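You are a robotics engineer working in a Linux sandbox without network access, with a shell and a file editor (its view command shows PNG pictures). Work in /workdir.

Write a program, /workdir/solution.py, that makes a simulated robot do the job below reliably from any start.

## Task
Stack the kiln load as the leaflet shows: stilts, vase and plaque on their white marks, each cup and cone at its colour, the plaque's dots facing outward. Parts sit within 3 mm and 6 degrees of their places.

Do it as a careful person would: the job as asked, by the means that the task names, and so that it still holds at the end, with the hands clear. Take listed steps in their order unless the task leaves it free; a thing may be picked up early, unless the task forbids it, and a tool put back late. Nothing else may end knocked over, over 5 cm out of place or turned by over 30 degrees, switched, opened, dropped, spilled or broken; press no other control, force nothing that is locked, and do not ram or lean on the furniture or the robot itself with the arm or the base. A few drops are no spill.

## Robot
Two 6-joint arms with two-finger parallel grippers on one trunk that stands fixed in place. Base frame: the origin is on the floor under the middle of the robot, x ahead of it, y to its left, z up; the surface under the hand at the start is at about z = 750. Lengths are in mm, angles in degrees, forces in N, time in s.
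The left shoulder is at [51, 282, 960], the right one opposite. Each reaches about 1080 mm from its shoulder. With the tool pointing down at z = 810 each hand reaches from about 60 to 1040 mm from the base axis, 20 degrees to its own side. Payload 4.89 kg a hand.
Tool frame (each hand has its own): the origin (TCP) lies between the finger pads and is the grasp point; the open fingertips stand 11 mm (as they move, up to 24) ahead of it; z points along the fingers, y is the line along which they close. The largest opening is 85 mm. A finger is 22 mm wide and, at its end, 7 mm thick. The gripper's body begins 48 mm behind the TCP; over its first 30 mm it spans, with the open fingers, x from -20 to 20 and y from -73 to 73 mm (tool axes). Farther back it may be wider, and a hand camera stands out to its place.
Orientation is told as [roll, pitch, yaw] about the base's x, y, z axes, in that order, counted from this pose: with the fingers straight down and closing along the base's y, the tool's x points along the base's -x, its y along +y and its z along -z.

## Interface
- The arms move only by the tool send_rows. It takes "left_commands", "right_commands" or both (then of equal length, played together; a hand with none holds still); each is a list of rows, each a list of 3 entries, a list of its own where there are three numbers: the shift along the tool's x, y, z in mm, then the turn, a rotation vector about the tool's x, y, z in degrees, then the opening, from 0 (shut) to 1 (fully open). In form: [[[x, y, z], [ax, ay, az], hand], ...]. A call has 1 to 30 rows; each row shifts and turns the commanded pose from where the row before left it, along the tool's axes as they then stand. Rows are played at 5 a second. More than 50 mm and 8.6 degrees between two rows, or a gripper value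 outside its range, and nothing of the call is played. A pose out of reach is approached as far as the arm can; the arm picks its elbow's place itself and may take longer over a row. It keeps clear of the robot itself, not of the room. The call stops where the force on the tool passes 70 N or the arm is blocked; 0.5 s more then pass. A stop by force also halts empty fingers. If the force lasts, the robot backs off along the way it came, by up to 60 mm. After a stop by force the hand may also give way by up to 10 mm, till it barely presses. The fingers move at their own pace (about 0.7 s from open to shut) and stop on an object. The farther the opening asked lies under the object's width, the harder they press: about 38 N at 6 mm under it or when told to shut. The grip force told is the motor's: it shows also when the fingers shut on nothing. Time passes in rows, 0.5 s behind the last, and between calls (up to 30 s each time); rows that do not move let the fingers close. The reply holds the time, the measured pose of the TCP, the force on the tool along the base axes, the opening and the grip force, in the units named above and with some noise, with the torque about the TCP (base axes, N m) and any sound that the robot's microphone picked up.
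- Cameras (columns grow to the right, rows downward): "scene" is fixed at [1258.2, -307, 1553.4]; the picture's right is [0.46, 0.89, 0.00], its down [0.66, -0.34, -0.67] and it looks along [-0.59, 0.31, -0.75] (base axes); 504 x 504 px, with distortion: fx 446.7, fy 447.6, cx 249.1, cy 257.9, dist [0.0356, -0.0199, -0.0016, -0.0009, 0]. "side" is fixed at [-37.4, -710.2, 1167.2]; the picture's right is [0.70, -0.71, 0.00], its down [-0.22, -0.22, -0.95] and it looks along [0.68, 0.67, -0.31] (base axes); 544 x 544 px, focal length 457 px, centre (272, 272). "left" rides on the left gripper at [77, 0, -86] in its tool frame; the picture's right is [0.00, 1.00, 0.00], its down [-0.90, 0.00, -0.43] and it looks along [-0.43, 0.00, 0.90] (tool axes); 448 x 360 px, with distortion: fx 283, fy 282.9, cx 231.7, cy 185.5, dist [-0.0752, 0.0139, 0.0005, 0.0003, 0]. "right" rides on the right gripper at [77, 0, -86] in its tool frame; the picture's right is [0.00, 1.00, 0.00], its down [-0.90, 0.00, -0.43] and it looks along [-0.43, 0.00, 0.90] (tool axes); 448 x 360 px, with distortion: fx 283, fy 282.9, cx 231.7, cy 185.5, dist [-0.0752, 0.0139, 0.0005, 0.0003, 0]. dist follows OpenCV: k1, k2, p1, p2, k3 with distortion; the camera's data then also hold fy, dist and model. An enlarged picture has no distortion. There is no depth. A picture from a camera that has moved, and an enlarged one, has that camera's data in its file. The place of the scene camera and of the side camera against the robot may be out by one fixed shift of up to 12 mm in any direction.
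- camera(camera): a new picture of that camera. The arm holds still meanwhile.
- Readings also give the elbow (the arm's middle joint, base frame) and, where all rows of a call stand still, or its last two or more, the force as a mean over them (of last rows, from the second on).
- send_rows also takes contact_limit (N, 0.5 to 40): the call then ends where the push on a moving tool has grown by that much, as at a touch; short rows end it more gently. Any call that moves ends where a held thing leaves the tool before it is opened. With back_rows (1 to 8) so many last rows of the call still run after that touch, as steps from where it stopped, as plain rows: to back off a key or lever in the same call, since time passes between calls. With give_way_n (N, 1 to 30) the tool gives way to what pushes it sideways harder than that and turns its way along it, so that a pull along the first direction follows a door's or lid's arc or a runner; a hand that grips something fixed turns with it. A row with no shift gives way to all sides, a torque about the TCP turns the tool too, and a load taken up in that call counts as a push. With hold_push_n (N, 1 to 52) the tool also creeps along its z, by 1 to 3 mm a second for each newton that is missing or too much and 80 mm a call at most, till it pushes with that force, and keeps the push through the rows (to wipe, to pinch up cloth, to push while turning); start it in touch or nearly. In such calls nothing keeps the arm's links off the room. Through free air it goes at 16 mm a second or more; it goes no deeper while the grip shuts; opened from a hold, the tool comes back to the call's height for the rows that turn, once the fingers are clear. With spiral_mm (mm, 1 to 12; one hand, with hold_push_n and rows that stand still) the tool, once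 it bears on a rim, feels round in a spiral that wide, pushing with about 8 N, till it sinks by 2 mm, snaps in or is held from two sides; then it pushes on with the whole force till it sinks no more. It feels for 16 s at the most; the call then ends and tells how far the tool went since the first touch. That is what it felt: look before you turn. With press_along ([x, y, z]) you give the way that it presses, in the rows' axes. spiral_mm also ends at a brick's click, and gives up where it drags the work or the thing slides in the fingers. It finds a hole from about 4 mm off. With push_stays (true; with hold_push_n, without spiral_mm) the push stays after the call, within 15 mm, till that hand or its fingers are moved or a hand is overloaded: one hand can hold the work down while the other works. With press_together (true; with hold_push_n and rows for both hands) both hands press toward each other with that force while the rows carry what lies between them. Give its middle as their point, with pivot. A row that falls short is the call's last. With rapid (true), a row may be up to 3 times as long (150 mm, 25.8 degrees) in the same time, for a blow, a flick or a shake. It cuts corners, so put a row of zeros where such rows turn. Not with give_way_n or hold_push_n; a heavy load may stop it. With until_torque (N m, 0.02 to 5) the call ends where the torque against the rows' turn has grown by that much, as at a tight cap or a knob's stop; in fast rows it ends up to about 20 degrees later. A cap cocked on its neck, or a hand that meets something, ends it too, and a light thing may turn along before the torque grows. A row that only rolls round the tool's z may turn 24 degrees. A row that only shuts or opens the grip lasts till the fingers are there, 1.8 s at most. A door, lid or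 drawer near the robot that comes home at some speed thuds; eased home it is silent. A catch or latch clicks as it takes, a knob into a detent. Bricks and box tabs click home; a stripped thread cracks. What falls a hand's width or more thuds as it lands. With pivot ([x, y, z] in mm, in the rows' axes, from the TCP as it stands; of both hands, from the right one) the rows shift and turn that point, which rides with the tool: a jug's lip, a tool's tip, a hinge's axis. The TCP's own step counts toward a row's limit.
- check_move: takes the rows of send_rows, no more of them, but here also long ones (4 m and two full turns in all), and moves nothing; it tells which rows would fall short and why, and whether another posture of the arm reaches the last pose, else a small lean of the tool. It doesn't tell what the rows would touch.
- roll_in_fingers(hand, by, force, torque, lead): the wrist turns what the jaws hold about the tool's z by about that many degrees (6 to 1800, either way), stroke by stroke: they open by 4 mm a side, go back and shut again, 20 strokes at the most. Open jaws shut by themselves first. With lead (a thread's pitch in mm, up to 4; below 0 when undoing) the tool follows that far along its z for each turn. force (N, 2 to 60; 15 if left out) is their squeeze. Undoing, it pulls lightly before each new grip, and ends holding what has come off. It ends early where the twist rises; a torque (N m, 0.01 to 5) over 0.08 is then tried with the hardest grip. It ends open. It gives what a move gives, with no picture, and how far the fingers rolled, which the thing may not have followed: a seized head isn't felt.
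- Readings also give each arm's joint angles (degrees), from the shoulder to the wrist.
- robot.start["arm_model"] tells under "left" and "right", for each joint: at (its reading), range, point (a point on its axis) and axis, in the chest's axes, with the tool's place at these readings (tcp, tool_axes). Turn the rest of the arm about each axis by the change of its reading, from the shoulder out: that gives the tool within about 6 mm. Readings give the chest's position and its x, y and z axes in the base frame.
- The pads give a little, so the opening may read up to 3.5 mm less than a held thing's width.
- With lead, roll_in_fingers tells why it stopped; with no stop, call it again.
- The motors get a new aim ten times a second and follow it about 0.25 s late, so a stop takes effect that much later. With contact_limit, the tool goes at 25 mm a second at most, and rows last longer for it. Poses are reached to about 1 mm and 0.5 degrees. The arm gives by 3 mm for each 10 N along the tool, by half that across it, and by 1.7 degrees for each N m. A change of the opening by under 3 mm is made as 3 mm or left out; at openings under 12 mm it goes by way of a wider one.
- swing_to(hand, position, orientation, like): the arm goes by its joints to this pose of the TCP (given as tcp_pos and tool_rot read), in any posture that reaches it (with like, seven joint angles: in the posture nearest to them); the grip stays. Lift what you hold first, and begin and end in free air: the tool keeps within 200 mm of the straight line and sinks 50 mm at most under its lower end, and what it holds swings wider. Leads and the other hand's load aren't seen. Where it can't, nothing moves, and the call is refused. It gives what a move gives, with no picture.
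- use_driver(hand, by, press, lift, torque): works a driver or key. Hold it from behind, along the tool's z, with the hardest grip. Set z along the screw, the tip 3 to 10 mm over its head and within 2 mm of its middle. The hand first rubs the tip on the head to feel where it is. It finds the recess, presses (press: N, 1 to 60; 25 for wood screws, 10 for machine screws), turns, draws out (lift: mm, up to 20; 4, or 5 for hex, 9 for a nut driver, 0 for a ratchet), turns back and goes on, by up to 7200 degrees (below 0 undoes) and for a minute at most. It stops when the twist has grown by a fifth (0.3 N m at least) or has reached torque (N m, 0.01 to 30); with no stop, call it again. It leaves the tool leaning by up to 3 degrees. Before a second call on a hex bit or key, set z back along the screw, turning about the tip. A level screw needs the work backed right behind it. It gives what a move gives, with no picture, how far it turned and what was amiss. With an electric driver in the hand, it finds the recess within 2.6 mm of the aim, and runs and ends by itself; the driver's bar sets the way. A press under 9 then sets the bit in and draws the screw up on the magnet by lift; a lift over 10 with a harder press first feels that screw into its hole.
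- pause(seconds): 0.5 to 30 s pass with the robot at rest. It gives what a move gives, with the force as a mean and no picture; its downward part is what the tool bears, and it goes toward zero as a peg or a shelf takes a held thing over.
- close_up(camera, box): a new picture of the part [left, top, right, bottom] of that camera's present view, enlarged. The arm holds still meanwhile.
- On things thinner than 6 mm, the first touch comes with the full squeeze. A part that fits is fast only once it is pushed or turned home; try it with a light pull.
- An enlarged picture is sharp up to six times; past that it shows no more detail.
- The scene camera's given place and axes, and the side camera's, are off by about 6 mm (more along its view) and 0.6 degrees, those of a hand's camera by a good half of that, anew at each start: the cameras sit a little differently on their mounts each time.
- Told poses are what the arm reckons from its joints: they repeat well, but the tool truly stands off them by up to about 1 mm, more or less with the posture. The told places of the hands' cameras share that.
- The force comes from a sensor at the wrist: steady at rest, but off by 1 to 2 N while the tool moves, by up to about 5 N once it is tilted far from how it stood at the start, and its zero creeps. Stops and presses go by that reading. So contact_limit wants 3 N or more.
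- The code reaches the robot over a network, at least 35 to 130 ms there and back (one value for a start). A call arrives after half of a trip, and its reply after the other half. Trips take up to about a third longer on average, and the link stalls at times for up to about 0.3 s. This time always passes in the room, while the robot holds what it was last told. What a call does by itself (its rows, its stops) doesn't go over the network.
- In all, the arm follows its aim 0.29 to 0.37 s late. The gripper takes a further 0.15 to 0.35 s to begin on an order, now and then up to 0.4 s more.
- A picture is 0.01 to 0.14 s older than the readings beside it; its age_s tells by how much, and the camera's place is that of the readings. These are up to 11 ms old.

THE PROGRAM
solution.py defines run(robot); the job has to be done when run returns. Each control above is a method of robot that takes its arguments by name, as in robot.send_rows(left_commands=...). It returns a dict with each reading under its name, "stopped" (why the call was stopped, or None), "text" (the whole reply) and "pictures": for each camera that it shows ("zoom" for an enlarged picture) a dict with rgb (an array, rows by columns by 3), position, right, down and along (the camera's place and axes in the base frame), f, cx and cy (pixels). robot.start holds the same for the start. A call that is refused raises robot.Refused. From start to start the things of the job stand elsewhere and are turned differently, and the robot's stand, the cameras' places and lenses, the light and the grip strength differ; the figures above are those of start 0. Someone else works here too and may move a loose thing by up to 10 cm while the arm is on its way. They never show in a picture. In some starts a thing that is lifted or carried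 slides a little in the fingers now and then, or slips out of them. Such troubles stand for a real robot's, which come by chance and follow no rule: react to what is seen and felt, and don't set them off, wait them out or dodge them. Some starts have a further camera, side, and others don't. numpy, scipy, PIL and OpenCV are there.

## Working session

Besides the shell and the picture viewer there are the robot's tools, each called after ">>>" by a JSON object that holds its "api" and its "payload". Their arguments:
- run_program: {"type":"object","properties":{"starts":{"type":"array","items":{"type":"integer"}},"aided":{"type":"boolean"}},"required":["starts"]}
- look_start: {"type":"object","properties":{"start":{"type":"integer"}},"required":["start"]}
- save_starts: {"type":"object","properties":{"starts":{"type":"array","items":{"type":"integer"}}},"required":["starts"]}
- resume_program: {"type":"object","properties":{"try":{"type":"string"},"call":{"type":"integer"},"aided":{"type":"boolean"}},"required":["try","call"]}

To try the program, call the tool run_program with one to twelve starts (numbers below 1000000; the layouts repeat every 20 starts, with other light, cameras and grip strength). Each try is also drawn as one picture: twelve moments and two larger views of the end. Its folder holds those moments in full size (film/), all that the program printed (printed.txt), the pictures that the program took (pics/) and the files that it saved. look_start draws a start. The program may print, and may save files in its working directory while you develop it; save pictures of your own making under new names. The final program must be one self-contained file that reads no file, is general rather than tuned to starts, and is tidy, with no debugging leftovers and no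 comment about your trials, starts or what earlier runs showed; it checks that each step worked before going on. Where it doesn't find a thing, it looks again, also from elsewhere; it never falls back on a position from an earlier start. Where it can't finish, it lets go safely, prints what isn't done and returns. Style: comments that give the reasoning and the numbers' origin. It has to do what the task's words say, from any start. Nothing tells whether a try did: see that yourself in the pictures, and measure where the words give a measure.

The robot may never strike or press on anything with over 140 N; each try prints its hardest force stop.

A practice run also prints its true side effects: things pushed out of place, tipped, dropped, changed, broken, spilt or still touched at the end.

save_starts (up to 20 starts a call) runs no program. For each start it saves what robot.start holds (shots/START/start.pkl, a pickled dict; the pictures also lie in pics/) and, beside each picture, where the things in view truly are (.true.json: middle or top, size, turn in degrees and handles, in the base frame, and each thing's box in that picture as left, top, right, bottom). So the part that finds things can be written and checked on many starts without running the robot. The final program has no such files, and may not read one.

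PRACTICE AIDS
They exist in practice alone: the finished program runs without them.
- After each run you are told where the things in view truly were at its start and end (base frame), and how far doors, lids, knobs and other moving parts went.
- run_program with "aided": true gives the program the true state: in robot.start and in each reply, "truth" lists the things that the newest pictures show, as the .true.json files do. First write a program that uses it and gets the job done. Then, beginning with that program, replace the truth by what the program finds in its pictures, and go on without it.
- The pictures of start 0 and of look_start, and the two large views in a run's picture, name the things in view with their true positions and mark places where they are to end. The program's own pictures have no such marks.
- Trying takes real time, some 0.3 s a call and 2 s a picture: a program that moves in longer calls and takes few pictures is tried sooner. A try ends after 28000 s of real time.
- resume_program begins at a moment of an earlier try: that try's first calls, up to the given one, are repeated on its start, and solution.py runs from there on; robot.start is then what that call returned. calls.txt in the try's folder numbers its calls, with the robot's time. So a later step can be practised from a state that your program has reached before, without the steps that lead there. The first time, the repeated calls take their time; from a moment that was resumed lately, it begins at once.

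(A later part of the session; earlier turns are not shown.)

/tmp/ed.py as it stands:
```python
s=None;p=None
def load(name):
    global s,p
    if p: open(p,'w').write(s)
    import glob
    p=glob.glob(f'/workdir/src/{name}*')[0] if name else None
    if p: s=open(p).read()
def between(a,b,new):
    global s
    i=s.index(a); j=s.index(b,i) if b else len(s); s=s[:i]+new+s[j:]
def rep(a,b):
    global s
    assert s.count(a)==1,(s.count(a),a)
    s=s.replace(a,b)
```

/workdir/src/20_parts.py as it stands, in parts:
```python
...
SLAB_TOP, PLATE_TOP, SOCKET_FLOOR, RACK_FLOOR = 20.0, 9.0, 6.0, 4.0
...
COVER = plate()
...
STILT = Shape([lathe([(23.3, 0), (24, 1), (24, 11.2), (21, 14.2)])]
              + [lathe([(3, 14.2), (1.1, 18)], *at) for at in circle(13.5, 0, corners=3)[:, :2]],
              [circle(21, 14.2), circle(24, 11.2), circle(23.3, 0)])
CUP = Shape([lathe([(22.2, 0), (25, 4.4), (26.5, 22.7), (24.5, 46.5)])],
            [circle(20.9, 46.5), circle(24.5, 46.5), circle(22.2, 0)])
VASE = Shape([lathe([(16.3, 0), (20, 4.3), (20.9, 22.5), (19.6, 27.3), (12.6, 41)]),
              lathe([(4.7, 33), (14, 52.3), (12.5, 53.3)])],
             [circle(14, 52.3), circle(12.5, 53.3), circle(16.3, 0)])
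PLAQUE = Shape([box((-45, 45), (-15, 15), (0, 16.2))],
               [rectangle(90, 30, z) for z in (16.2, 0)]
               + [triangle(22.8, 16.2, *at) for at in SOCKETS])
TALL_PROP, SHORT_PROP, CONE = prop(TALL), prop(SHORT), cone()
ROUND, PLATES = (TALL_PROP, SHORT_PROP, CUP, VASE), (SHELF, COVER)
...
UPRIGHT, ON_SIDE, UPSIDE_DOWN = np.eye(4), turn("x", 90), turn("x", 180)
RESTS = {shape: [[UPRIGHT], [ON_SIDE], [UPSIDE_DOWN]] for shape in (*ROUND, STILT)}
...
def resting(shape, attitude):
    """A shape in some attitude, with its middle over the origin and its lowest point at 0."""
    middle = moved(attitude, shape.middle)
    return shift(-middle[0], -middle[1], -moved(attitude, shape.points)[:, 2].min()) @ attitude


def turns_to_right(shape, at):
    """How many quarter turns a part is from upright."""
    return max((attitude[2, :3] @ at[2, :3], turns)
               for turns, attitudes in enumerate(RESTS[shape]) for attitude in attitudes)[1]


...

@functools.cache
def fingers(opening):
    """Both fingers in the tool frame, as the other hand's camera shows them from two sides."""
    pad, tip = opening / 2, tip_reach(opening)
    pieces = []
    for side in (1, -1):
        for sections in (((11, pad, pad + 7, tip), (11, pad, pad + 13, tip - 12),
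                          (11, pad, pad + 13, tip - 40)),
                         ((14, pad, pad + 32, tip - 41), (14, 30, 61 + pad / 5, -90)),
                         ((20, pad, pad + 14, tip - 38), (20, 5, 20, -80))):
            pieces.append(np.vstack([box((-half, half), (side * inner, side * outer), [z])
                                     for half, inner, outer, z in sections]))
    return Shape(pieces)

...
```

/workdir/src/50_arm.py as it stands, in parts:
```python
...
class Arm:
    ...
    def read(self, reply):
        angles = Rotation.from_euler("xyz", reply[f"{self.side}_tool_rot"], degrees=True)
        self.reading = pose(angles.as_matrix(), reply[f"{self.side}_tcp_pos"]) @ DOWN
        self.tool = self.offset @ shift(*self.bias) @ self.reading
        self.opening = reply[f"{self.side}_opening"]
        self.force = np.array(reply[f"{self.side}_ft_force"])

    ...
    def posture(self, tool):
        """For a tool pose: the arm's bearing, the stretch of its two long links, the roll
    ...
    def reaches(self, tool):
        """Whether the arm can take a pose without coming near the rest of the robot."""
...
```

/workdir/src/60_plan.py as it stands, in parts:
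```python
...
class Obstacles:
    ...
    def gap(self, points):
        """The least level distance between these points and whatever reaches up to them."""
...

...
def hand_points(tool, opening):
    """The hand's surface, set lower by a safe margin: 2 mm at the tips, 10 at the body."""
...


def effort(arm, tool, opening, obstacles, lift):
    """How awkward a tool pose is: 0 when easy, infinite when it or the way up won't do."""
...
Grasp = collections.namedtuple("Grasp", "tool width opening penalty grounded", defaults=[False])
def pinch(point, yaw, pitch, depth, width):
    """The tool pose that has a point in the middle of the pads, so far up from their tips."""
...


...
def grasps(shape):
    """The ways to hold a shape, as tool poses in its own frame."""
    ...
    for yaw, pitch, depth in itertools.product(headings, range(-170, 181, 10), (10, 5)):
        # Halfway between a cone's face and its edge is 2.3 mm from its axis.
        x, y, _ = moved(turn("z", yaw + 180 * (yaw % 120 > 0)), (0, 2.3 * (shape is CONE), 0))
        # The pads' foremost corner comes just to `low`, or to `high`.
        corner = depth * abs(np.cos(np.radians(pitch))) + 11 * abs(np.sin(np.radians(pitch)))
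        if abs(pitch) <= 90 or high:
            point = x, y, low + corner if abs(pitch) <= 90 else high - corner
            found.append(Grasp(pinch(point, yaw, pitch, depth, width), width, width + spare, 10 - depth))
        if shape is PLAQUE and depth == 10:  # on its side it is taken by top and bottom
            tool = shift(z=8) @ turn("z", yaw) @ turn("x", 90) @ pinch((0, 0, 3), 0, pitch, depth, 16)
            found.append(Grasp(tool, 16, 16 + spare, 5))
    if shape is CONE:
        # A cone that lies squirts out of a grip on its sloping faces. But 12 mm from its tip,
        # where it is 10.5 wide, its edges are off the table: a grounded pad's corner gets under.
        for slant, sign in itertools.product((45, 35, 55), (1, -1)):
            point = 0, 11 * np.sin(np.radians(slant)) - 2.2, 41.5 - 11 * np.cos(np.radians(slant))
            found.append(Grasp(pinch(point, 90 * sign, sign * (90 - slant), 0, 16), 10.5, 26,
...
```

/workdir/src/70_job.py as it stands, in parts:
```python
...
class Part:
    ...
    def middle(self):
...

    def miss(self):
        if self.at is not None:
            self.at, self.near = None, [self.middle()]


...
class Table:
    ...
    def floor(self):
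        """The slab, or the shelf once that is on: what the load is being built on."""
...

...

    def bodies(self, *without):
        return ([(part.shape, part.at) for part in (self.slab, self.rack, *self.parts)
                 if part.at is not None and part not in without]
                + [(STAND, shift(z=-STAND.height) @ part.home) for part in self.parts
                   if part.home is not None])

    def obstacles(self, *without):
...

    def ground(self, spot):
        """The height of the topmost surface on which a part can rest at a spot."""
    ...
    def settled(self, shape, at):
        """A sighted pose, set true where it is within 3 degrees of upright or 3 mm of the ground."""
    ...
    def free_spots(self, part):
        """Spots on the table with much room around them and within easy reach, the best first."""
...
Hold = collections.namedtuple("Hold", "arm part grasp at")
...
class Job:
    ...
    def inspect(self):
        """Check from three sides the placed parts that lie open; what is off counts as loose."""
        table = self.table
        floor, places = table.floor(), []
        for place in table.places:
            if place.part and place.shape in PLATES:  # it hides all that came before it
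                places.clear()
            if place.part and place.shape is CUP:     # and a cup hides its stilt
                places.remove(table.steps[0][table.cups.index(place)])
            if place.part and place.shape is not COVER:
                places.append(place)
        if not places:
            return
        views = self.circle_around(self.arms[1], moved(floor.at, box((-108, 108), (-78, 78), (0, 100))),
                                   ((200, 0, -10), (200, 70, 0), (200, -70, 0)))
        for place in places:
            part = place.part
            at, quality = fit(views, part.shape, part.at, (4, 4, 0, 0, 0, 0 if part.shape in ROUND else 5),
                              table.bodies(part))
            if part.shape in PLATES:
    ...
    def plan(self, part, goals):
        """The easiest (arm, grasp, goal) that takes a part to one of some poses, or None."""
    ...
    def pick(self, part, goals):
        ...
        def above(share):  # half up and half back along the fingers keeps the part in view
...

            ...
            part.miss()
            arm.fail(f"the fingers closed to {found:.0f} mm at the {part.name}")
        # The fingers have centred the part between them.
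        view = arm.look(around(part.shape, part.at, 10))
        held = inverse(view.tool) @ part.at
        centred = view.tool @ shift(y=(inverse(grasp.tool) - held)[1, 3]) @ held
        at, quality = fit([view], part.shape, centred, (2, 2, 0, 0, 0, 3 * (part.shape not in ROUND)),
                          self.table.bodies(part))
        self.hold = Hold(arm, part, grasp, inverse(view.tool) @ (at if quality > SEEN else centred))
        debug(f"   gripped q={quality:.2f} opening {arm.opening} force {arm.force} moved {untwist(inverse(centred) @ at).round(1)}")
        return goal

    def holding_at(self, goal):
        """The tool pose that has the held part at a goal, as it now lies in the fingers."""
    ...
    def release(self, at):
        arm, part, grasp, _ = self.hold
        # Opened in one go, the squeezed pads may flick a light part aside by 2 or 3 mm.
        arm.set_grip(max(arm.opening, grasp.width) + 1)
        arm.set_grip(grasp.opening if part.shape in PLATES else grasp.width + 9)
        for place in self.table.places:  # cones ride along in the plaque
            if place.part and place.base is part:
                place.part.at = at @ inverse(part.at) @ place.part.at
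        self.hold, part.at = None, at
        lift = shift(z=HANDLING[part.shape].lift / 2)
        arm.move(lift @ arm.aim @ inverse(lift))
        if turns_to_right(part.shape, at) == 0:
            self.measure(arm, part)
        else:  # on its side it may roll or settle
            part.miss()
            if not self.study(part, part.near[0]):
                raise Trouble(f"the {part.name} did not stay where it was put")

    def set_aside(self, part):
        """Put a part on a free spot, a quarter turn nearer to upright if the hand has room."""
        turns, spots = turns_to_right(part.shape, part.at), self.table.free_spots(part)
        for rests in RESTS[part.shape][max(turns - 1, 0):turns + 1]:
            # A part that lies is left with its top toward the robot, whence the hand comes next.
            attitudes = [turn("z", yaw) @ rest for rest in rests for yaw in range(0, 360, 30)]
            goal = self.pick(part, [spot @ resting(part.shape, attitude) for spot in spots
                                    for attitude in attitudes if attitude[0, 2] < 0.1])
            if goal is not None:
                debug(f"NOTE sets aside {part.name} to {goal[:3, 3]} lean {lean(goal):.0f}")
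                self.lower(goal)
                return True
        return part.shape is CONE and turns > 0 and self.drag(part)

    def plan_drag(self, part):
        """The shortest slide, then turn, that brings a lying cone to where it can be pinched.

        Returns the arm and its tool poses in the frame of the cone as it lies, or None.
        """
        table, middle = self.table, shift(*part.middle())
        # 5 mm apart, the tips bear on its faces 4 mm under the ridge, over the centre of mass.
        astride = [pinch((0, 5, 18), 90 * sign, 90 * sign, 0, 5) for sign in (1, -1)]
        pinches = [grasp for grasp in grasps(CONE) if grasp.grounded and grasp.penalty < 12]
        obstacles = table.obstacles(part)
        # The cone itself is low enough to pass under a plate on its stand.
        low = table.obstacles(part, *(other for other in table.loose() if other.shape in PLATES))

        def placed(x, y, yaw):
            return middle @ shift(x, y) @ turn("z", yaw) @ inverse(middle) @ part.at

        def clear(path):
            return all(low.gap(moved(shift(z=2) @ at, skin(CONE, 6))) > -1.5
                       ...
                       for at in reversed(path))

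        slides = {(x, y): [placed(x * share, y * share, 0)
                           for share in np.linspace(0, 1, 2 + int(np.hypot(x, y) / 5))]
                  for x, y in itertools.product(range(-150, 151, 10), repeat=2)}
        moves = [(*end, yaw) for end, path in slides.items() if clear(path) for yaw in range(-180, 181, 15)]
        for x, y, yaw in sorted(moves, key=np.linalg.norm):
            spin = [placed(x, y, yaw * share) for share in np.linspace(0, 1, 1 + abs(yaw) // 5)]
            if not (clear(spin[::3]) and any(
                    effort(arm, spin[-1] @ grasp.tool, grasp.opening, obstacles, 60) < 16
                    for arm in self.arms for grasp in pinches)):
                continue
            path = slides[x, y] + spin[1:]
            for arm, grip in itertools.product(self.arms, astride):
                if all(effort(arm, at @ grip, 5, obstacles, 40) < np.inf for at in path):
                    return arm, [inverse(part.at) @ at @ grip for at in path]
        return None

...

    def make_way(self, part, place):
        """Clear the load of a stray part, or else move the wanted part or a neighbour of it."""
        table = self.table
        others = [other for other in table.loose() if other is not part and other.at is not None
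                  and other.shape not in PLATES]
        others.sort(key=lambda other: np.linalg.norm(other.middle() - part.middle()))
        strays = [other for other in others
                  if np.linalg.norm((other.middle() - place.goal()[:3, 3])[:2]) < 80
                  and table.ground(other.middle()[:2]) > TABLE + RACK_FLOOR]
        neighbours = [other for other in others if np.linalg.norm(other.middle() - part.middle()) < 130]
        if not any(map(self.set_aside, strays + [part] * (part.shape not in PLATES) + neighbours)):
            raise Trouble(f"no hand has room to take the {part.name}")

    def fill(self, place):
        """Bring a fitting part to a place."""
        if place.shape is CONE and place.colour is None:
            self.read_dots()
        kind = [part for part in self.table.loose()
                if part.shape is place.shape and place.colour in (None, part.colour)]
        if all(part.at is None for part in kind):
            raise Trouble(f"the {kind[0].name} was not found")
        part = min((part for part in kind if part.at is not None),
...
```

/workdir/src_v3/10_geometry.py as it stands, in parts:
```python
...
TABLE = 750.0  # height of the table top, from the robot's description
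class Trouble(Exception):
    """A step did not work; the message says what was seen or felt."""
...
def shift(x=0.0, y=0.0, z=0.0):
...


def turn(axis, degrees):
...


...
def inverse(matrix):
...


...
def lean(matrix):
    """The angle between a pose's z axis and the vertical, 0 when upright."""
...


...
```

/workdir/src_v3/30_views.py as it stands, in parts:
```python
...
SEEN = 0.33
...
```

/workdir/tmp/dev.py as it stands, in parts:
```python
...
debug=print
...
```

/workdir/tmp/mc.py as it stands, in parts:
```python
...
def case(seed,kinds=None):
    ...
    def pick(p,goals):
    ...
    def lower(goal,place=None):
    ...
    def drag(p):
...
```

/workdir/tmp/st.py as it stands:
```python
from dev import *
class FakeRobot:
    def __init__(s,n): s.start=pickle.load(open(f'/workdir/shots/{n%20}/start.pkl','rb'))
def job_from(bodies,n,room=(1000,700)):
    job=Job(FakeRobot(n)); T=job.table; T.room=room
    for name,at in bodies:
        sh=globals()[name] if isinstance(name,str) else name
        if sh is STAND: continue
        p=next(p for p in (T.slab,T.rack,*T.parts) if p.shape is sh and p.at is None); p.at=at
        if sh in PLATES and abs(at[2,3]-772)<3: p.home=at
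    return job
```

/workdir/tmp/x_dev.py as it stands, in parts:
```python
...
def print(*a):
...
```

```bash
cd /workdir/tmp && cat > q7.py <<'EOF'
from mc import *
def why(seed):
    job,part,pl,n=case(seed); T=job.table; ob=T.obstacles(part); print(seed,part.name,part.middle().round(),'slab',T.slab.at[:2,3].round(),'room',T.room)
    R=collections.Counter(); best=[]
    for g in grasps(part.shape):
        tool=part.at@g.tool; sl=180-lean(tool)
        if abs(tool[2,1])>0.55 or sl>65 or g.grounded and lean(part.at)<60: continue
        for a in job.arms:
            if not(a.reaches(tool) and a.reaches(shift(z=60)@tool)): R['reach']+=1; continue
            gh=ob.gap(hand_points(tool,g.opening)); gj=ob.gap(a.posture(tool)[3]-(0,0,65))-70
            k='table' if gh==-np.inf else 'hand' if gh<2 else 'joint' if gj<2 else 'ok'; R[k]+=1
            if k=='ok': best.append(round(float(180-lean(g.tool))))
    print('  ',dict(R),'ok pitches',sorted(set(best)))
    return job,part
for s in (246,163,181,239,195,234,76): why(s)
job,part=why(158); T=job.table
for spot in T.free_spots(part):
    ob=T.obstacles(part)
    for yaw in (0,90,180,270):
        at=spot@resting(part.shape,turn('z',yaw)@ON_SIDE)
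        ok={(round(float(180-lean(g.tool)))) for g in grasps(part.shape) if g.penalty<12 and abs((at@g.tool)[2,1])<.1 and any(effort(a,at@g.tool,g.opening,ob,60)<np.inf for a in job.arms)}
        print(spot[:2,3],'top x',at[0,2].round(1),sorted(ok))
    break
EOF
python3 q7.py
```

```text
246 tall prop [862. 128. 764.] slab [800.   1.] room (np.float64(1028.0), np.float64(598.0))
   {'reach': 704, 'table': 299, 'hand': 37} ok pitches []
163 short prop [870. -44. 764.] slab [699.   0.] room (np.float64(926.0), np.float64(598.0))
   {'table': 363, 'reach': 628, 'hand': 49} ok pitches []
181 short prop [564. -91. 764.] slab [650.  -0.] room (np.float64(878.0), np.float64(598.0))
   {'table': 744, 'reach': 168, 'hand': 128} ok pitches []
239 stilt [903. 128. 774.] slab [800.  -0.] room (np.float64(1034.0), np.float64(598.0))
   {'reach': 716, 'table': 187, 'hand': 137} ok pitches []
195 stilt [744. 102. 774.] slab [650. 100.] room (np.float64(876.0), np.float64(696.0))
   {'table': 282, 'reach': 388, 'hand': 356, 'ok': 6, 'joint': 8} ok pitches [80, 90]
234 short prop [739.  37. 878.] slab [750.   1.] room (np.float64(978.0), np.float64(598.0))
   {'reach': 324, 'hand': 716} ok pitches []
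76 short prop [843.  22. 793.] slab [750.   0.] room (np.float64(978.0), np.float64(600.0))
   {'reach': 1196, 'hand': 1300} ok pitches []
158 short prop [551. 127. 793.] slab [651. 100.] room (np.float64(876.0), np.float64(698.0))
   {'hand': 1639, 'reach': 576, 'ok': 257, 'joint': 24} ok pitches [120, 130, 140, 150, 160, 170]
[480.  20.] top x 0.0 [70, 80, 90, 100, 110, 120, 130, 140, 150]
[480.  20.] top x 1.0 [80, 90, 100, 110, 120]
[480.  20.] top x 0.0 [30, 40, 50, 60, 70, 80, 90, 100, 110]
[480.  20.] top x -1.0 [60, 70, 80, 90, 100]
```

View /workdir/shots/8/pics/000_side.png

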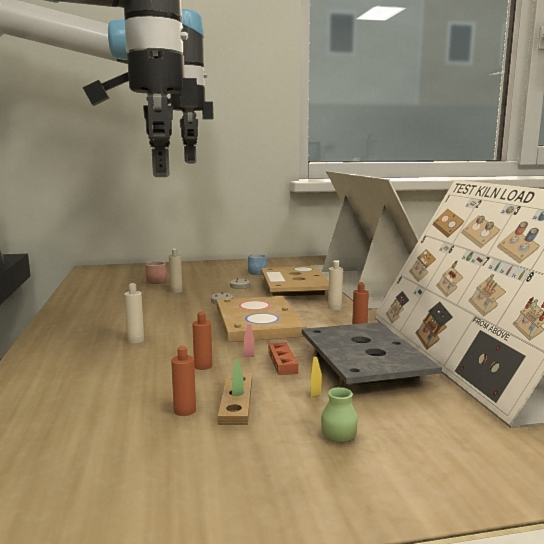

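View /workdir/shots/8/pics/000_scene.png

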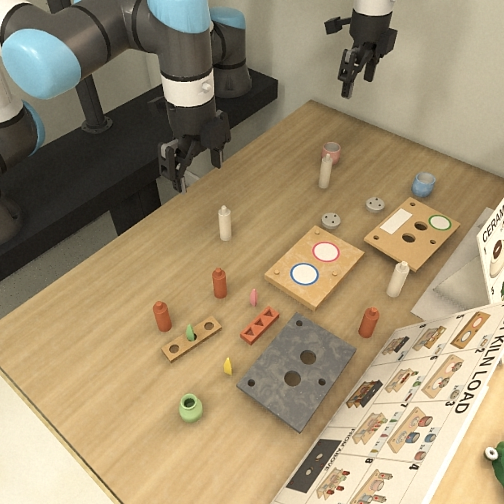

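```bash
cd /workdir && cat > /tmp/e7.py <<'EOF'
exec(open('/tmp/ed.py').read())
load('60')
rep('''        if shape is PLAQUE and depth == 10:''','''        if shape in (TALL_PROP, SHORT_PROP) and abs(abs(pitch) - 90) <= 50:  # or wherever it is free
            found += [Grasp(pinch((0, 0, z), yaw, pitch, depth, width), width, width + spare, 18 - depth)
                      for z in (10, 25, 40, low + 24)]
        if shape is PLAQUE and depth == 10:''')
load('70')
between('''    def set_aside(self, part):''','''    def plan_drag(self''','''    def handy(self, part, at, obstacles):
        """Whether a part at some pose could easily be taken, and be turned nearer to upright."""
        rests = RESTS[part.shape][max(turns_to_right(part.shape, at) - 1, 0)]
        return any(effort(arm, at @ grasp.tool, grasp.opening, obstacles, 60) < 16
                   for grasp in grasps_for(part.shape, turns_to_right(part.shape, at)) for arm in self.arms)

    def set_aside(self, part):
        """Put a part on a free spot, a quarter turn nearer to upright if the hand has room."""
        shape, obstacles = part.shape, self.table.obstacles(part)
        turns, spots = turns_to_right(shape, part.at), self.table.free_spots(part)
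        for rests in RESTS[shape][max(turns - 1, 0):turns + 1]:
            goals = [spot @ resting(shape, turn("z", yaw) @ rest)
                     for spot in spots for rest in rests for yaw in range(0, 360, 30)]
            # A round part that is laid down may have any side up.
            spins = range(0, 360, 30) if shape in (*ROUND, STILT) and rests[0] is ON_SIDE else [0]
            goal = self.pick(part, [goal @ turn("z", spin) for goal in goals
                                    if self.handy(part, goal, obstacles) for spin in spins])
            if goal is not None:
                debug(f"NOTE sets aside {part.name} to {goal[:3, 3]} lean {lean(goal):.0f}")
                self.lower(goal)
                return True
        return shape is CONE and turns > 0 and self.drag(part)

''')
rep('''        rests = RESTS[part.shape][max(turns_to_right(part.shape, at) - 1, 0)]
        return any(effort(arm, at @ grasp.tool, grasp.opening, obstacles, 60) < 16
                   for grasp in grasps_for(part.shape, turns_to_right(part.shape, at)) for arm in self.arms)
''','''        return any(effort(arm, at @ grasp.tool, grasp.opening, obstacles, 60) < 16
                   for grasp in righting_grasps(part.shape, turns_to_right(part.shape, at))
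                   for arm in self.arms)
''')
rep('''        pinches = [grasp for grasp in grasps(CONE) if grasp.grounded and grasp.penalty < 12]
''','')
rep('''            if not (clear(spin[::3]) and any(
                    effort(arm, spin[-1] @ grasp.tool, grasp.opening, obstacles, 60) < 16
                    for arm in self.arms for grasp in pinches)):
''','''            if not (clear(spin[::3]) and self.handy(part, spin[-1], obstacles)):
''')
between('''    def make_way(self, part, place):''','''    def fill(self''','''    def make_way(self, part, place):
        """Clear the load of a stray part, or else move the wanted part or a neighbour of it."""
        table = self.table
        loose = [other for other in table.loose() if other is not part and other.at is not None
                 and other.shape not in PLATES]
        strays = [other for other in loose
                  if np.linalg.norm((other.middle() - place.goal()[:3, 3])[:2]) < 80
                  and table.ground(other.middle()[:2]) > TABLE + RACK_FLOOR]
        # Parts that are already placed are the last resort.
        placed = [other.part for other in table.open_places() if other.shape not in (*PLATES, CONE)]
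        neighbours = [other for group in (loose, placed) for other in sorted(group, key=part.distance)
                      if part.distance(other) < 130]
        if not any(map(self.set_aside, strays + [part] * (part.shape not in PLATES) + neighbours)):
            raise Trouble(f"no hand has room to take the {part.name}")

''')
rep('''    def miss(self):''','''    def distance(self, other):
        return np.linalg.norm(self.middle() - other.middle())

    def miss(self):''')
rep('''    def bodies(self, *without):''','''    def open_places(self):
        """The filled places that can be seen and reached from above."""
        places = []
        for place in self.places:
            if place.part and place.shape in PLATES:  # it hides all that came before it
                places.clear()
            if place.part and place.shape is CUP:     # and a cup hides its stilt
                stilt = self.steps[0][self.cups.index(place)]
                places = [other for other in places if other is not stilt]
            if place.part and place.shape is not COVER:
                places.append(place)
        return places

    def bodies(self, *without):''')
between('''        floor, places = table.floor(), []''','''        if not places:''','''        floor, places = table.floor(), table.open_places()
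''')
rep('''        for place in self.table.places:  # cones ride along in the plaque
            if place.part and place.base is part:
                place.part.at = at @ inverse(part.at) @ place.part.at
''','''        for place in self.table.places:  # cones ride along in the plaque
            if place.part and place.base is part:
                place.part.at = at @ inverse(part.at) @ place.part.at
''')
rep('''        self.hold = Hold(arm, part, grasp, inverse(view.tool) @ (at if quality > SEEN else centred))
''','''        self.hold = Hold(arm, part, grasp, inverse(view.tool) @ (at if quality > SEEN else centred))
        for place in self.table.places:
            if place.part is part:
                place.part = None
''')
load('60')
s+='''

@functools.cache
def righting_grasps(shape, turns):
    """The roomy grasps that suit both a rest and the next one on the way to upright."""
    def suits(grasp, rests):
        return any(lean(rest @ grasp.tool) > 120 and abs((rest @ grasp.tool)[2, 1]) < 0.1
                   for rest in rests)

    return [grasp for grasp in grasps(shape) if grasp.penalty < 8
            and grasp.grounded == (shape is CONE and turns > 0)
            and suits(grasp, RESTS[shape][turns]) and suits(grasp, RESTS[shape][max(turns - 1, 0)])]
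'''
load(None)
EOF
python3 /tmp/e7.py && cd tmp && python3 - <<'EOF'
from dev import *
for n in 'STILT CUP VASE TALL_PROP SHORT_PROP CONE PLAQUE'.split():
    s=globals()[n]; print(n,len(grasps(s)),[len(righting_grasps(s,t)) for t in range(len(RESTS[s]))])
EOF
(python3 mc.py '[28,76,158,234,246,258,272,276,13]' > mc_a.txt 2>&1 &); python3 mc.py '[105,163,181,195,239,225]'; sleep 20; cat mc_a.txt
```

```text
STILT 3456 [624, 16, 8]
CUP 3456 [624, 16, 8]
VASE 3456 [624, 16, 8]
TALL_PROP 11904 [624, 16, 8]
SHORT_PROP 11904 [624, 16, 8]
CONE 468 [156, 6]
PLAQUE 432 [52, 32, 38]
105 OK  5 pink cone rel [ 40.  26. 121.] turns 1 axis -16.0 ['vase:0', 'drag', 'pink cone:0'] 12
163 BAD 8 short prop rel [170. -44.  14.] turns 1 axis 158.0 [] 3
181 OK  13 short prop rel [-87. -91.  14.] turns 1 axis 106.0 ['short prop:1', 'short prop:0'] 7
195 BAD 5 stilt rel [94.  2. 24.] turns 1 axis 123.0 ['stilt:1', 'stilt:1', 'stilt:1', 'stilt:1', 'stilt:1', 'stilt:1'] 14
239 BAD 16 stilt rel [103. 128.  24.] turns 1 axis 0.0 [] 2
225 BAD 17 pink cone rel [ -32. -150.    7.] turns 1 axis 112.0 [] 170
28 OK  13 short prop rel [-23. -40. 157.] turns 2 axis 34.0 ['short prop:0'] 11
76 BAD 11 short prop rel [93. 22. 43.] turns 0 axis 0.0 ['vase:0'] 15
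158 OK  1 short prop rel [-99.  28.  43.] turns 2 axis 35.0 ['short prop:0'] 6
234 OK  9 short prop rel [-11.  37. 128.] turns 1 axis -91.0 ['vase:0', 'short prop:1', 'short prop:0'] 15
246 OK  14 tall prop rel [ 62. 127.  14.] turns 1 axis -13.0 ['tall prop:1', 'tall prop:0'] 4
258 OK  10 tall prop rel [-86.  89.  51.] turns 2 axis 56.0 ['tall prop:0'] 11
272 OK  2 tall prop rel [-36. -69.  71.] turns 2 axis 36.0 ['tall prop:0'] 9
276 OK  12 short prop rel [92. 55. 43.] turns 0 axis 0.0 ['vase:0'] 10
13 OK  17 short prop rel [-119.   58.   43.] turns 2 axis 13.0 ['short prop:0'] 11
```

```bash
cd /workdir && cat > /tmp/e8.py <<'EOF'
exec(open('/tmp/ed.py').read())
load('20')
rep('''    """How many quarter turns a part is from upright."""
''','''    """How many quarter turns a part is from upright."""
    if shape is not PLAQUE:  # the others have like sides all round
        return min(round(lean(at) / 90), len(RESTS[shape]) - 1)
''')
load(None)
EOF
python3 /tmp/e8.py && cd tmp && python3 mc.py '[195,158,28]'; cat > q8.py <<'EOF'
from mc import *
job,part,pl,n=case(195); T=job.table; ob=T.obstacles(part)
spot=T.free_spots(part)[0]; print(spot[:3,3])
for yaw in (0,90,180,270):
  for rest in (UPRIGHT,ON_SIDE,UPSIDE_DOWN):
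    at=spot@resting(part.shape,turn('z',yaw)@rest)
    ok={(round(float(180-lean(g.tool))),g.penalty) for g in grasps(part.shape) if g.penalty<12 and abs((at@g.tool)[2,1])<.1 and any(effort(a,at@g.tool,g.opening,ob,60)<np.inf for a in job.arms)}
    print(yaw,lean(rest),sorted({o[0] for o in ok}))
EOF
python3 q8.py
```

```text
195 BAD 5 stilt rel [94.  2. 24.] turns 1 axis 123.0 ['stilt:1', 'stilt:1', 'stilt:1', 'stilt:1', 'stilt:1', 'stilt:1'] 14
158 OK  1 short prop rel [-99.  28.  43.] turns 2 axis 35.0 ['short prop:1', 'short prop:0'] 9
28 OK  13 short prop rel [-23. -40. 157.] turns 2 axis 34.0 ['short prop:1', 'short prop:0'] 12
[ 400. -140.  750.]
0 0.0 [0, 10, 20, 30, 40, 50, 60]
0 89.99999999999999 [30, 40, 50, 60, 70, 80, 90, 100, 110, 120, 130, 140]
0 180.0 [120, 130, 140, 150, 160, 170, 180]
90 0.0 [0, 10, 20, 30, 40, 50, 60]
90 89.99999999999999 [60, 70, 80, 90, 100]
90 180.0 [120, 130, 140, 150, 160, 170, 180]
180 0.0 [0, 10, 20, 30, 40, 50, 60]
180 89.99999999999999 [40, 50, 60, 70, 80, 90, 100, 110, 120, 130, 140, 150]
180 180.0 [120, 130, 140, 150, 160, 170, 180]
270 0.0 [0, 10, 20, 30, 40, 50, 60]
270 89.99999999999999 [80, 90, 100, 110, 120]
270 180.0 [120, 130, 140, 150, 160, 170, 180]
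```

```bash
cd /workdir/tmp && cat > q8.py <<'EOF'
from mc import *
job,part,pl,n=case(195); T=job.table; ob=T.obstacles(part)
def pick(p,goals):
    r=job.plan(p,goals); print('pick',len(goals),r and (r[0].side,r[2][:3,3],lean(r[2])))
    if r: job.hold=p; return r[2]
def lower(goal,place=None): job.hold.at=goal; job.hold=None
job.pick,job.lower=pick,lower
job.set_aside(part); print(part.at); job.set_aside(part)
for g in righting_grasps(STILT,1): print(round(180-lean(g.tool)),g.penalty,(part.at@g.tool)[2,1].round(2),[effort(a,part.at@g.tool,g.opening,ob,60) for a in job.arms])
EOF
python3 q8.py
```

```text
pick 72 None
pick 564 ('left', array([ 404.5 , -147.79,  774.  ]), np.float64(89.99999999999999))
[[  -0.75   -0.43   -0.5   404.5 ]
 [  -0.43   -0.25    0.87 -147.79]
 [  -0.5     0.87    0.    774.  ]
 [   0.      0.      0.      1.  ]]
pick 72 None
pick 564 ('left', array([ 404.5 , -147.79,  774.  ]), np.float64(89.99999999999999))
30 0 0.5 [inf, inf]
30 5 0.5 [inf, inf]
40 0 0.5 [inf, inf]
40 5 0.5 [inf, inf]
50 0 0.5 [inf, inf]
50 5 0.5 [inf, inf]
60 0 0.5 [inf, inf]
60 5 0.5 [inf, inf]
60 0 -0.5 [inf, inf]
60 5 -0.5 [inf, inf]
50 0 -0.5 [inf, inf]
50 5 -0.5 [inf, inf]
40 0 -0.5 [inf, inf]
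40 5 -0.5 [inf, inf]
30 0 -0.5 [inf, inf]
30 5 -0.5 [inf, inf]
```

```bash
cd /workdir/tmp && cat >> q8.py <<'EOF'
print('---')
at=T.settled(STILT,part.at)
print(at)
for g in righting_grasps(STILT,1): print(round(180-lean(g.tool)),g.penalty,(at@g.tool)[2,1].round(2),[effort(a,at@g.tool,g.opening,ob,60) for a in job.arms],[effort(a,shift(540,0,750)@turn('z',y)@g.tool,g.width+9,ob,60) for a in job.arms[:1] for y in (0,90,180,270)])
EOF
python3 q8.py | sed -n '/---/,$p' | sed 's/np.float64//g' | cut -c1-150
```

```text
---
[[  -0.87   -0.     -0.5   404.5 ]
 [  -0.5    -0.      0.87 -147.79]
 [  -0.      1.      0.    774.  ]
 [   0.      0.      0.      1.  ]]
30 0 0.0 [inf, inf] [inf, (9.159017698951399), inf, (6.056724791642713)]
30 5 0.0 [inf, inf] [inf, (8.660009399376767), inf, (5.314329170680741)]
40 0 0.0 [inf, inf] [inf, (9.200362190901462), inf, (5.606682615941186)]
40 5 0.0 [inf, inf] [inf, (8.279550689205179), inf, (5.810157728727178)]
50 0 0.0 [inf, inf] [inf, inf, inf, inf]
50 5 0.0 [inf, inf] [inf, inf, inf, inf]
60 0 0.0 [inf, inf] [inf, inf, inf, inf]
60 5 0.0 [inf, inf] [inf, inf, inf, inf]
60 0 -0.0 [(5.5897253299905625), (4.62889820615978)] [inf, inf, inf, inf]
60 5 -0.0 [(5.5897253299905625), (4.62889820615978)] [inf, inf, inf, inf]
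50 0 -0.0 [inf, inf] [inf, inf, inf, inf]
50 5 -0.0 [inf, inf] [inf, inf, inf, inf]
40 0 -0.0 [inf, inf] [inf, (7.890826478755599), inf, inf]
40 5 -0.0 [inf, inf] [inf, (6.974562470135372), inf, inf]
30 0 -0.0 [inf, inf] [inf, (7.869708521977757), inf, (7.583561916249738)]
30 5 -0.0 [inf, inf] [inf, (7.374025996278814), inf, (6.842789170459661)]
```

```bash
cd /workdir && cat > /tmp/e9.py <<'EOF'
exec(open('/tmp/ed.py').read())
load('60')
between('''    def suits(grasp, rests):''',None,'''    def suits(grasp, turns, slant):
        return any(180 - lean(rest @ grasp.tool) < slant and abs((rest @ grasp.tool)[2, 1]) < 0.1
                   for rest in RESTS[shape][turns])

    # Setting down from more than 45 degrees often brings the camera too near the table.
    return [grasp for grasp in grasps(shape)
            if grasp.penalty < 8 and grasp.grounded == (shape is CONE and turns > 0)
            and suits(grasp, turns, 61) and suits(grasp, max(turns - 1, 0), 46)]
''')
load(None)
EOF
python3 /tmp/e9.py && cd tmp && python3 mc.py '[195,158,105]'; (timeout 520 python3 mc.py 'range(400,800,2)' > mc_a.txt 2>&1 &) ; timeout 520 python3 mc.py 'range(401,800,2)' > mc_b.txt 2>&1; sleep 2; cat mc_a.txt mc_b.txt | wc -l; cat mc_a.txt mc_b.txt | grep -v ' OK '
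```

```text
195 OK  5 stilt rel [94.  2. 24.] turns 1 axis 123.0 ['stilt:1', 'stilt:0'] 4
158 OK  1 short prop rel [-99.  28.  43.] turns 2 axis 35.0 ['short prop:1', 'short prop:0'] 7
105 OK  5 pink cone rel [ 40.  26. 121.] turns 1 axis -16.0 ['vase:0', 'drag', 'pink cone:0'] 10
222
424 BAD 6 yellow cone rel [-82. -96.   7.] turns 1 axis 119.0 [] 123
464 BAD 2 plaque rel [  -2. -122.    8.] turns 0 axis 0.0 ['green cone:0'] 2
534 BAD 14 vase rel [118.  66.  21.] turns 1 axis -38.0 [] 1
576 BAD 1 short prop rel [-96.  14.  14.] turns 1 axis 103.0 ['plaque:0'] 8
417 BAD 8 short prop rel [85. 42. 43.] turns 2 axis -164.0 ['vase:0'] 21
419 BAD 16 short prop rel [119. -15.  14.] turns 1 axis -1.0 [] 3
```

```bash
cd /workdir && for f in runs/0{19,20,21,22,23,24,25}_start*/log.txt; do grep -A3 'sets aside .* cone' $f | grep -v TRUE | awk -v f=$f '/sets aside/{if(n)print f,n,r; n=$5" "$9$10$11; r="held"} /left the tool/{r="LOST "$6 $7 $8} END{if(n)print f,n,r}'; done 2>/dev/null | cut -c1-120; grep -B4 -A2 'sets aside yellow cone' runs/02[45]_start15/log.txt | cut -c1-170
```

```text
runs/019_start10/log.txt aside [441.2242.1750. held
runs/020_start10/log.txt aside [557.6-80.750. held
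runs/022_start1/log.txt aside [401.2242.1750. held
runs/022_start1/log.txt aside [401.2242.1750. held
runs/022_start10/log.txt aside [477.9198.8750. held
runs/022_start12/log.txt aside [542.1.2750. held
runs/022_start6/log.txt aside [421.258.750. held
runs/024_start0/log.txt aside [421.282.750. held
runs/024_start15/log.txt aside [542.1.2750. LOST becausetheright
runs/024_start15/log.txt aside [457.981.2750. held
runs/025_start13/log.txt aside [497.9-221.2 held
runs/025_start15/log.txt aside [542.1.2750. LOST becausetheright
runs/025_start3/log.txt aside [457.9-81.2750. held
runs/024_start15/log.txt-[571 1072] yellow cone
runs/024_start15/log.txt-[571 1072]    plan right cost 28.8 lean 35 to 55 open 26
runs/024_start15/log.txt-[573 1080]    measured yellow cone q=0.97 moved [ 0.1  0.   0.6 -0.   0.1 -0. ]
runs/024_start15/log.txt-[578 1088]    gripped q=0.89 opening 10.0 force [ 1.  -0.1 -0.6] moved [-1.  -0.  -0.  -0.   2.6 -0. ]
runs/024_start15/log.txt:[578 1088] NOTE sets aside yellow cone to [542.    1.2 750. ] lean 0
runs/024_start15/log.txt-[579 1092]       TRUE yellow witness cone [563.0, -98.0, 754.0] yaw 72.0 tilt 90
runs/024_start15/log.txt-[579 1092]       REPLY send_rows stopped in row 16 (right hand): the held thing left the tool; the commanded pose is now the measured one {"right
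--
runs/024_start15/log.txt-[618 1156] yellow cone
runs/024_start15/log.txt-[618 1156]    plan left cost 12.1 lean 44 to 45 open 26
runs/024_start15/log.txt-[621 1170]    measured yellow cone q=0.95 moved [ 0.1 -0.   1.1 -0.  -0.3 -0. ]
runs/024_start15/log.txt-[626 1178]    gripped q=0.75 opening 9.7 force [-0.9 -2.4  1.8] moved [ 0.2 -0.   3.7 -0.  -1.2 -0. ]
runs/024_start15/log.txt:[626 1178] NOTE sets aside yellow cone to [457.9  81.2 750. ] lean 0
runs/024_start15/log.txt-[627 1182]       TRUE yellow witness cone [455.0, 79.0, 872.0] yaw 120.0 tilt 1
runs/024_start15/log.txt-[628 1182]    in hand q=0.71 rival 0.77 open 9.7 change [ 0.   0.1  0.4  0.1 -0.2 -0.7]
--
runs/025_start15/log.txt-[407 762] NOTE studied yellow cone q=0.85 like 0.76 middle [ 675.4 -234.1  756.6] lean 90
runs/025_start15/log.txt-[407 762]    plan right cost 21.8 lean 35 to 55 open 26
runs/025_start15/log.txt-[409 770]    measured yellow cone q=0.95 moved [ 0.2  0.   0.6  0.  -0.   0. ]
runs/025_start15/log.txt-[414 778]    gripped q=0.89 opening 10.5 force [ 0.5 -0.4 -0.6] moved [ 0.3  0.   0.1 -0.   0.8 -0. ]
runs/025_start15/log.txt:[414 778] NOTE sets aside yellow cone to [542.    1.2 750. ] lean 0
runs/025_start15/log.txt-[415 782]       TRUE yellow witness cone [640.0, 43.0, 777.0] yaw 16.0 tilt 90
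runs/025_start15/log.txt-[415 782]       REPLY send_rows stopped in row 21 (right hand): the held thing left the tool; the commanded pose is now the measured one {"right 
```

```bash
cd /workdir && for f in runs/0{17,18,19,20,21,22,23,24,25}_start*/log.txt; do awk -v f=$f '/plan /{p=$0} /gripped/{g=$0} /sets aside .* cone/{print f, p, "|", g; c=8} c>0{c--; if(/REPLY.*left the tool/)print "   LOST"; if(/in hand/){print "    ",$0; c=0}}' $f; done 2>/dev/null | sed 's/  */ /g; s/force.*moved//; s/runs.//; s/.log.txt//' | cut -c1-170
```

```text
017_start10 [291 563] plan right cost 0.9 lean 0 to 0 open 30 | [297 574] gripped q=0.96 opening 14.0  [ 0.4 -0.1 0. 0. -0. 0.4]
 [299 578] in hand q=0.98 rival 0.98 open 14.0 change [-0. -0.1 -0. 0.2 -0.3 0.3]
017_start12 [307 564] plan right cost 0.3 lean 0 to 0 open 30 | [313 575] gripped q=0.91 opening 14.0  [ 0.7 0.7 0. -0. 0. -0.5]
 [315 580] in hand q=0.97 rival 0.97 open 14.0 change [ 0. -0.1 -0. 0.4 -0.4 0.1]
019_start10 [86 225] plan right cost 22.3 lean 45 to 45 open 26 | [93 240] gripped q=0.89 opening 10.0  [-0.1 -0. 0.3 -0. -0.1 -0. ]
 [96 248] in hand q=0.94 rival 0.94 open 10.0 change [ 0. 0.1 0.7 0.1 -1.5 0.4]
020_start10 [73 182] plan right cost 26.4 lean 34 to 55 open 26 | [80 198] gripped q=0.82 opening 10.0  [-1. 0. -2.4 0. 1.7 0. ]
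 [82 203] in hand q=0.74 rival 0.73 open 10.0 change [ 0. -0. -2.9 0.1 -0.8 0.8]
022_start1 [700 1303] plan right cost 22.7 lean 45 to 45 open 26 | [707 1319] gripped q=0.92 opening 11.2  [-1.3 0. -0.3 -0. 2.3 0. ]
 [709 1324] in hand q=0.96 rival 0.96 open 11.2 change [-0. 0.1 0.1 -0.1 -0.6 0.9]
022_start1 [979 1782] plan right cost 17.1 lean 34 to 55 open 26 | [986 1798] gripped q=0.77 opening 11.7  [ 0.7 0.1 -0.8 0.1 -1.1 -0. ]
 [988 1803] in hand q=0.87 rival 0.92 open 11.2 change [ 0. 0. -0.8 0.1 3.7 -1.8]
022_start10 [453 840] plan left cost 13.6 lean 45 to 45 open 26 | [461 862] gripped q=0.83 opening 10.0  [ 1.4 0. -2.6 -0. -2. -0. ]
 [463 868] in hand q=0.76 rival 0.78 open 10.0 change [ 0. 0.2 -3.1 -0. -0.4 -1.1]
022_start12 [304 576] plan right cost 26.9 lean 35 to 55 open 26 | [311 590] gripped q=0.89 opening 9.9  [-0.7 -0. 0.3 -0. 1.4 0. ]
 [313 597] in hand q=0.89 rival 0.90 open 9.9 change [-0. 0.1 -0.3 0.1 0.9 0.5]
022_start6 [241 451] plan left cost 0.4 lean 0 to 0 open 30 | [248 468] gripped q=0.94 opening 14.1  [ 0.3 -0.4 0. -0. 0. -0.3]
 [250 472] in hand q=0.92 rival 0.94 open 14.1 change [-0. -0. -0. -0.1 -0.4 -0.1]
024_start0 [329 626] plan right cost 20.9 lean 35 to 55 open 26 | [336 644] gripped q=0.95 opening 9.9  [-0.6 -0. 0. -0. 0.5 0. ]
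 [338 649] in hand q=0.95 rival 0.97 open 9.9 change [-0. -0. -0. -0.1 -0.3 0. ]
024_start15 [571 1072] plan right cost 28.8 lean 35 to 55 open 26 | [578 1088] gripped q=0.89 opening 10.0  [-1. -0. -0. -0. 2.6 -0. ]
 LOST
024_start15 [618 1156] plan left cost 12.1 lean 44 to 45 open 26 | [626 1178] gripped q=0.75 opening 9.7  [ 0.2 -0. 3.7 -0. -1.2 -0. ]
 [628 1182] in hand q=0.71 rival 0.77 open 9.7 change [ 0. 0.1 0.4 0.1 -0.2 -0.7]
025_start13 [424 790] plan right cost 12.3 lean 44 to 45 open 26 | [431 807] gripped q=0.81 opening 10.4  [ 0.8 -0. 0.4 -0. -1.3 -0. ]
 [433 811] in hand q=0.82 rival 0.81 open 9.9 change [-0.1 -0. -0.2 0.2 -0.9 -0.2]
025_start15 [407 762] plan right cost 21.8 lean 35 to 55 open 26 | [414 778] gripped q=0.89 opening 10.5  [ 0.3 0. 0.1 -0. 0.8 -0. ]
 LOST
025_start3 [381 722] plan right cost 19.9 lean 35 to 55 open 26 | [388 737] gripped q=0.80 opening 10.0  [ 0.4 -0. -0.8 -0. -0.8 -0. ]
 [390 742] in hand q=0.87 rival 0.88 open 10.0 change [ 0. -0. 0. 0. -0.2 -0. ]
```

```bash
cd /workdir && ls && cat build.sh && wc -l src/* && ./build.sh tmp/x_dev.py && python3 -c "import ast;ast.parse(open('solution.py').read())" && wc -l solution.py
```

```text
build.sh
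pics
runs
shots
solution.py
src
src_v1
src_v2
src_v3
start0
tmp
#!/bin/bash
# usage: build.sh [extra files...]  -> solution.py
cd /workdir; cat src/[0-9]*.py "$@" > solution.py; python3 -m py_compile solution.py && wc -l solution.py; rm -rf __pycache__
  134 src/10_geometry.py
  108 src/20_parts.py
  231 src/30_views.py
  240 src/40_search.py
  183 src/50_arm.py
  148 src/60_plan.py
  862 src/70_job.py
 1906 total
1959 solution.py
1959 solution.py
```

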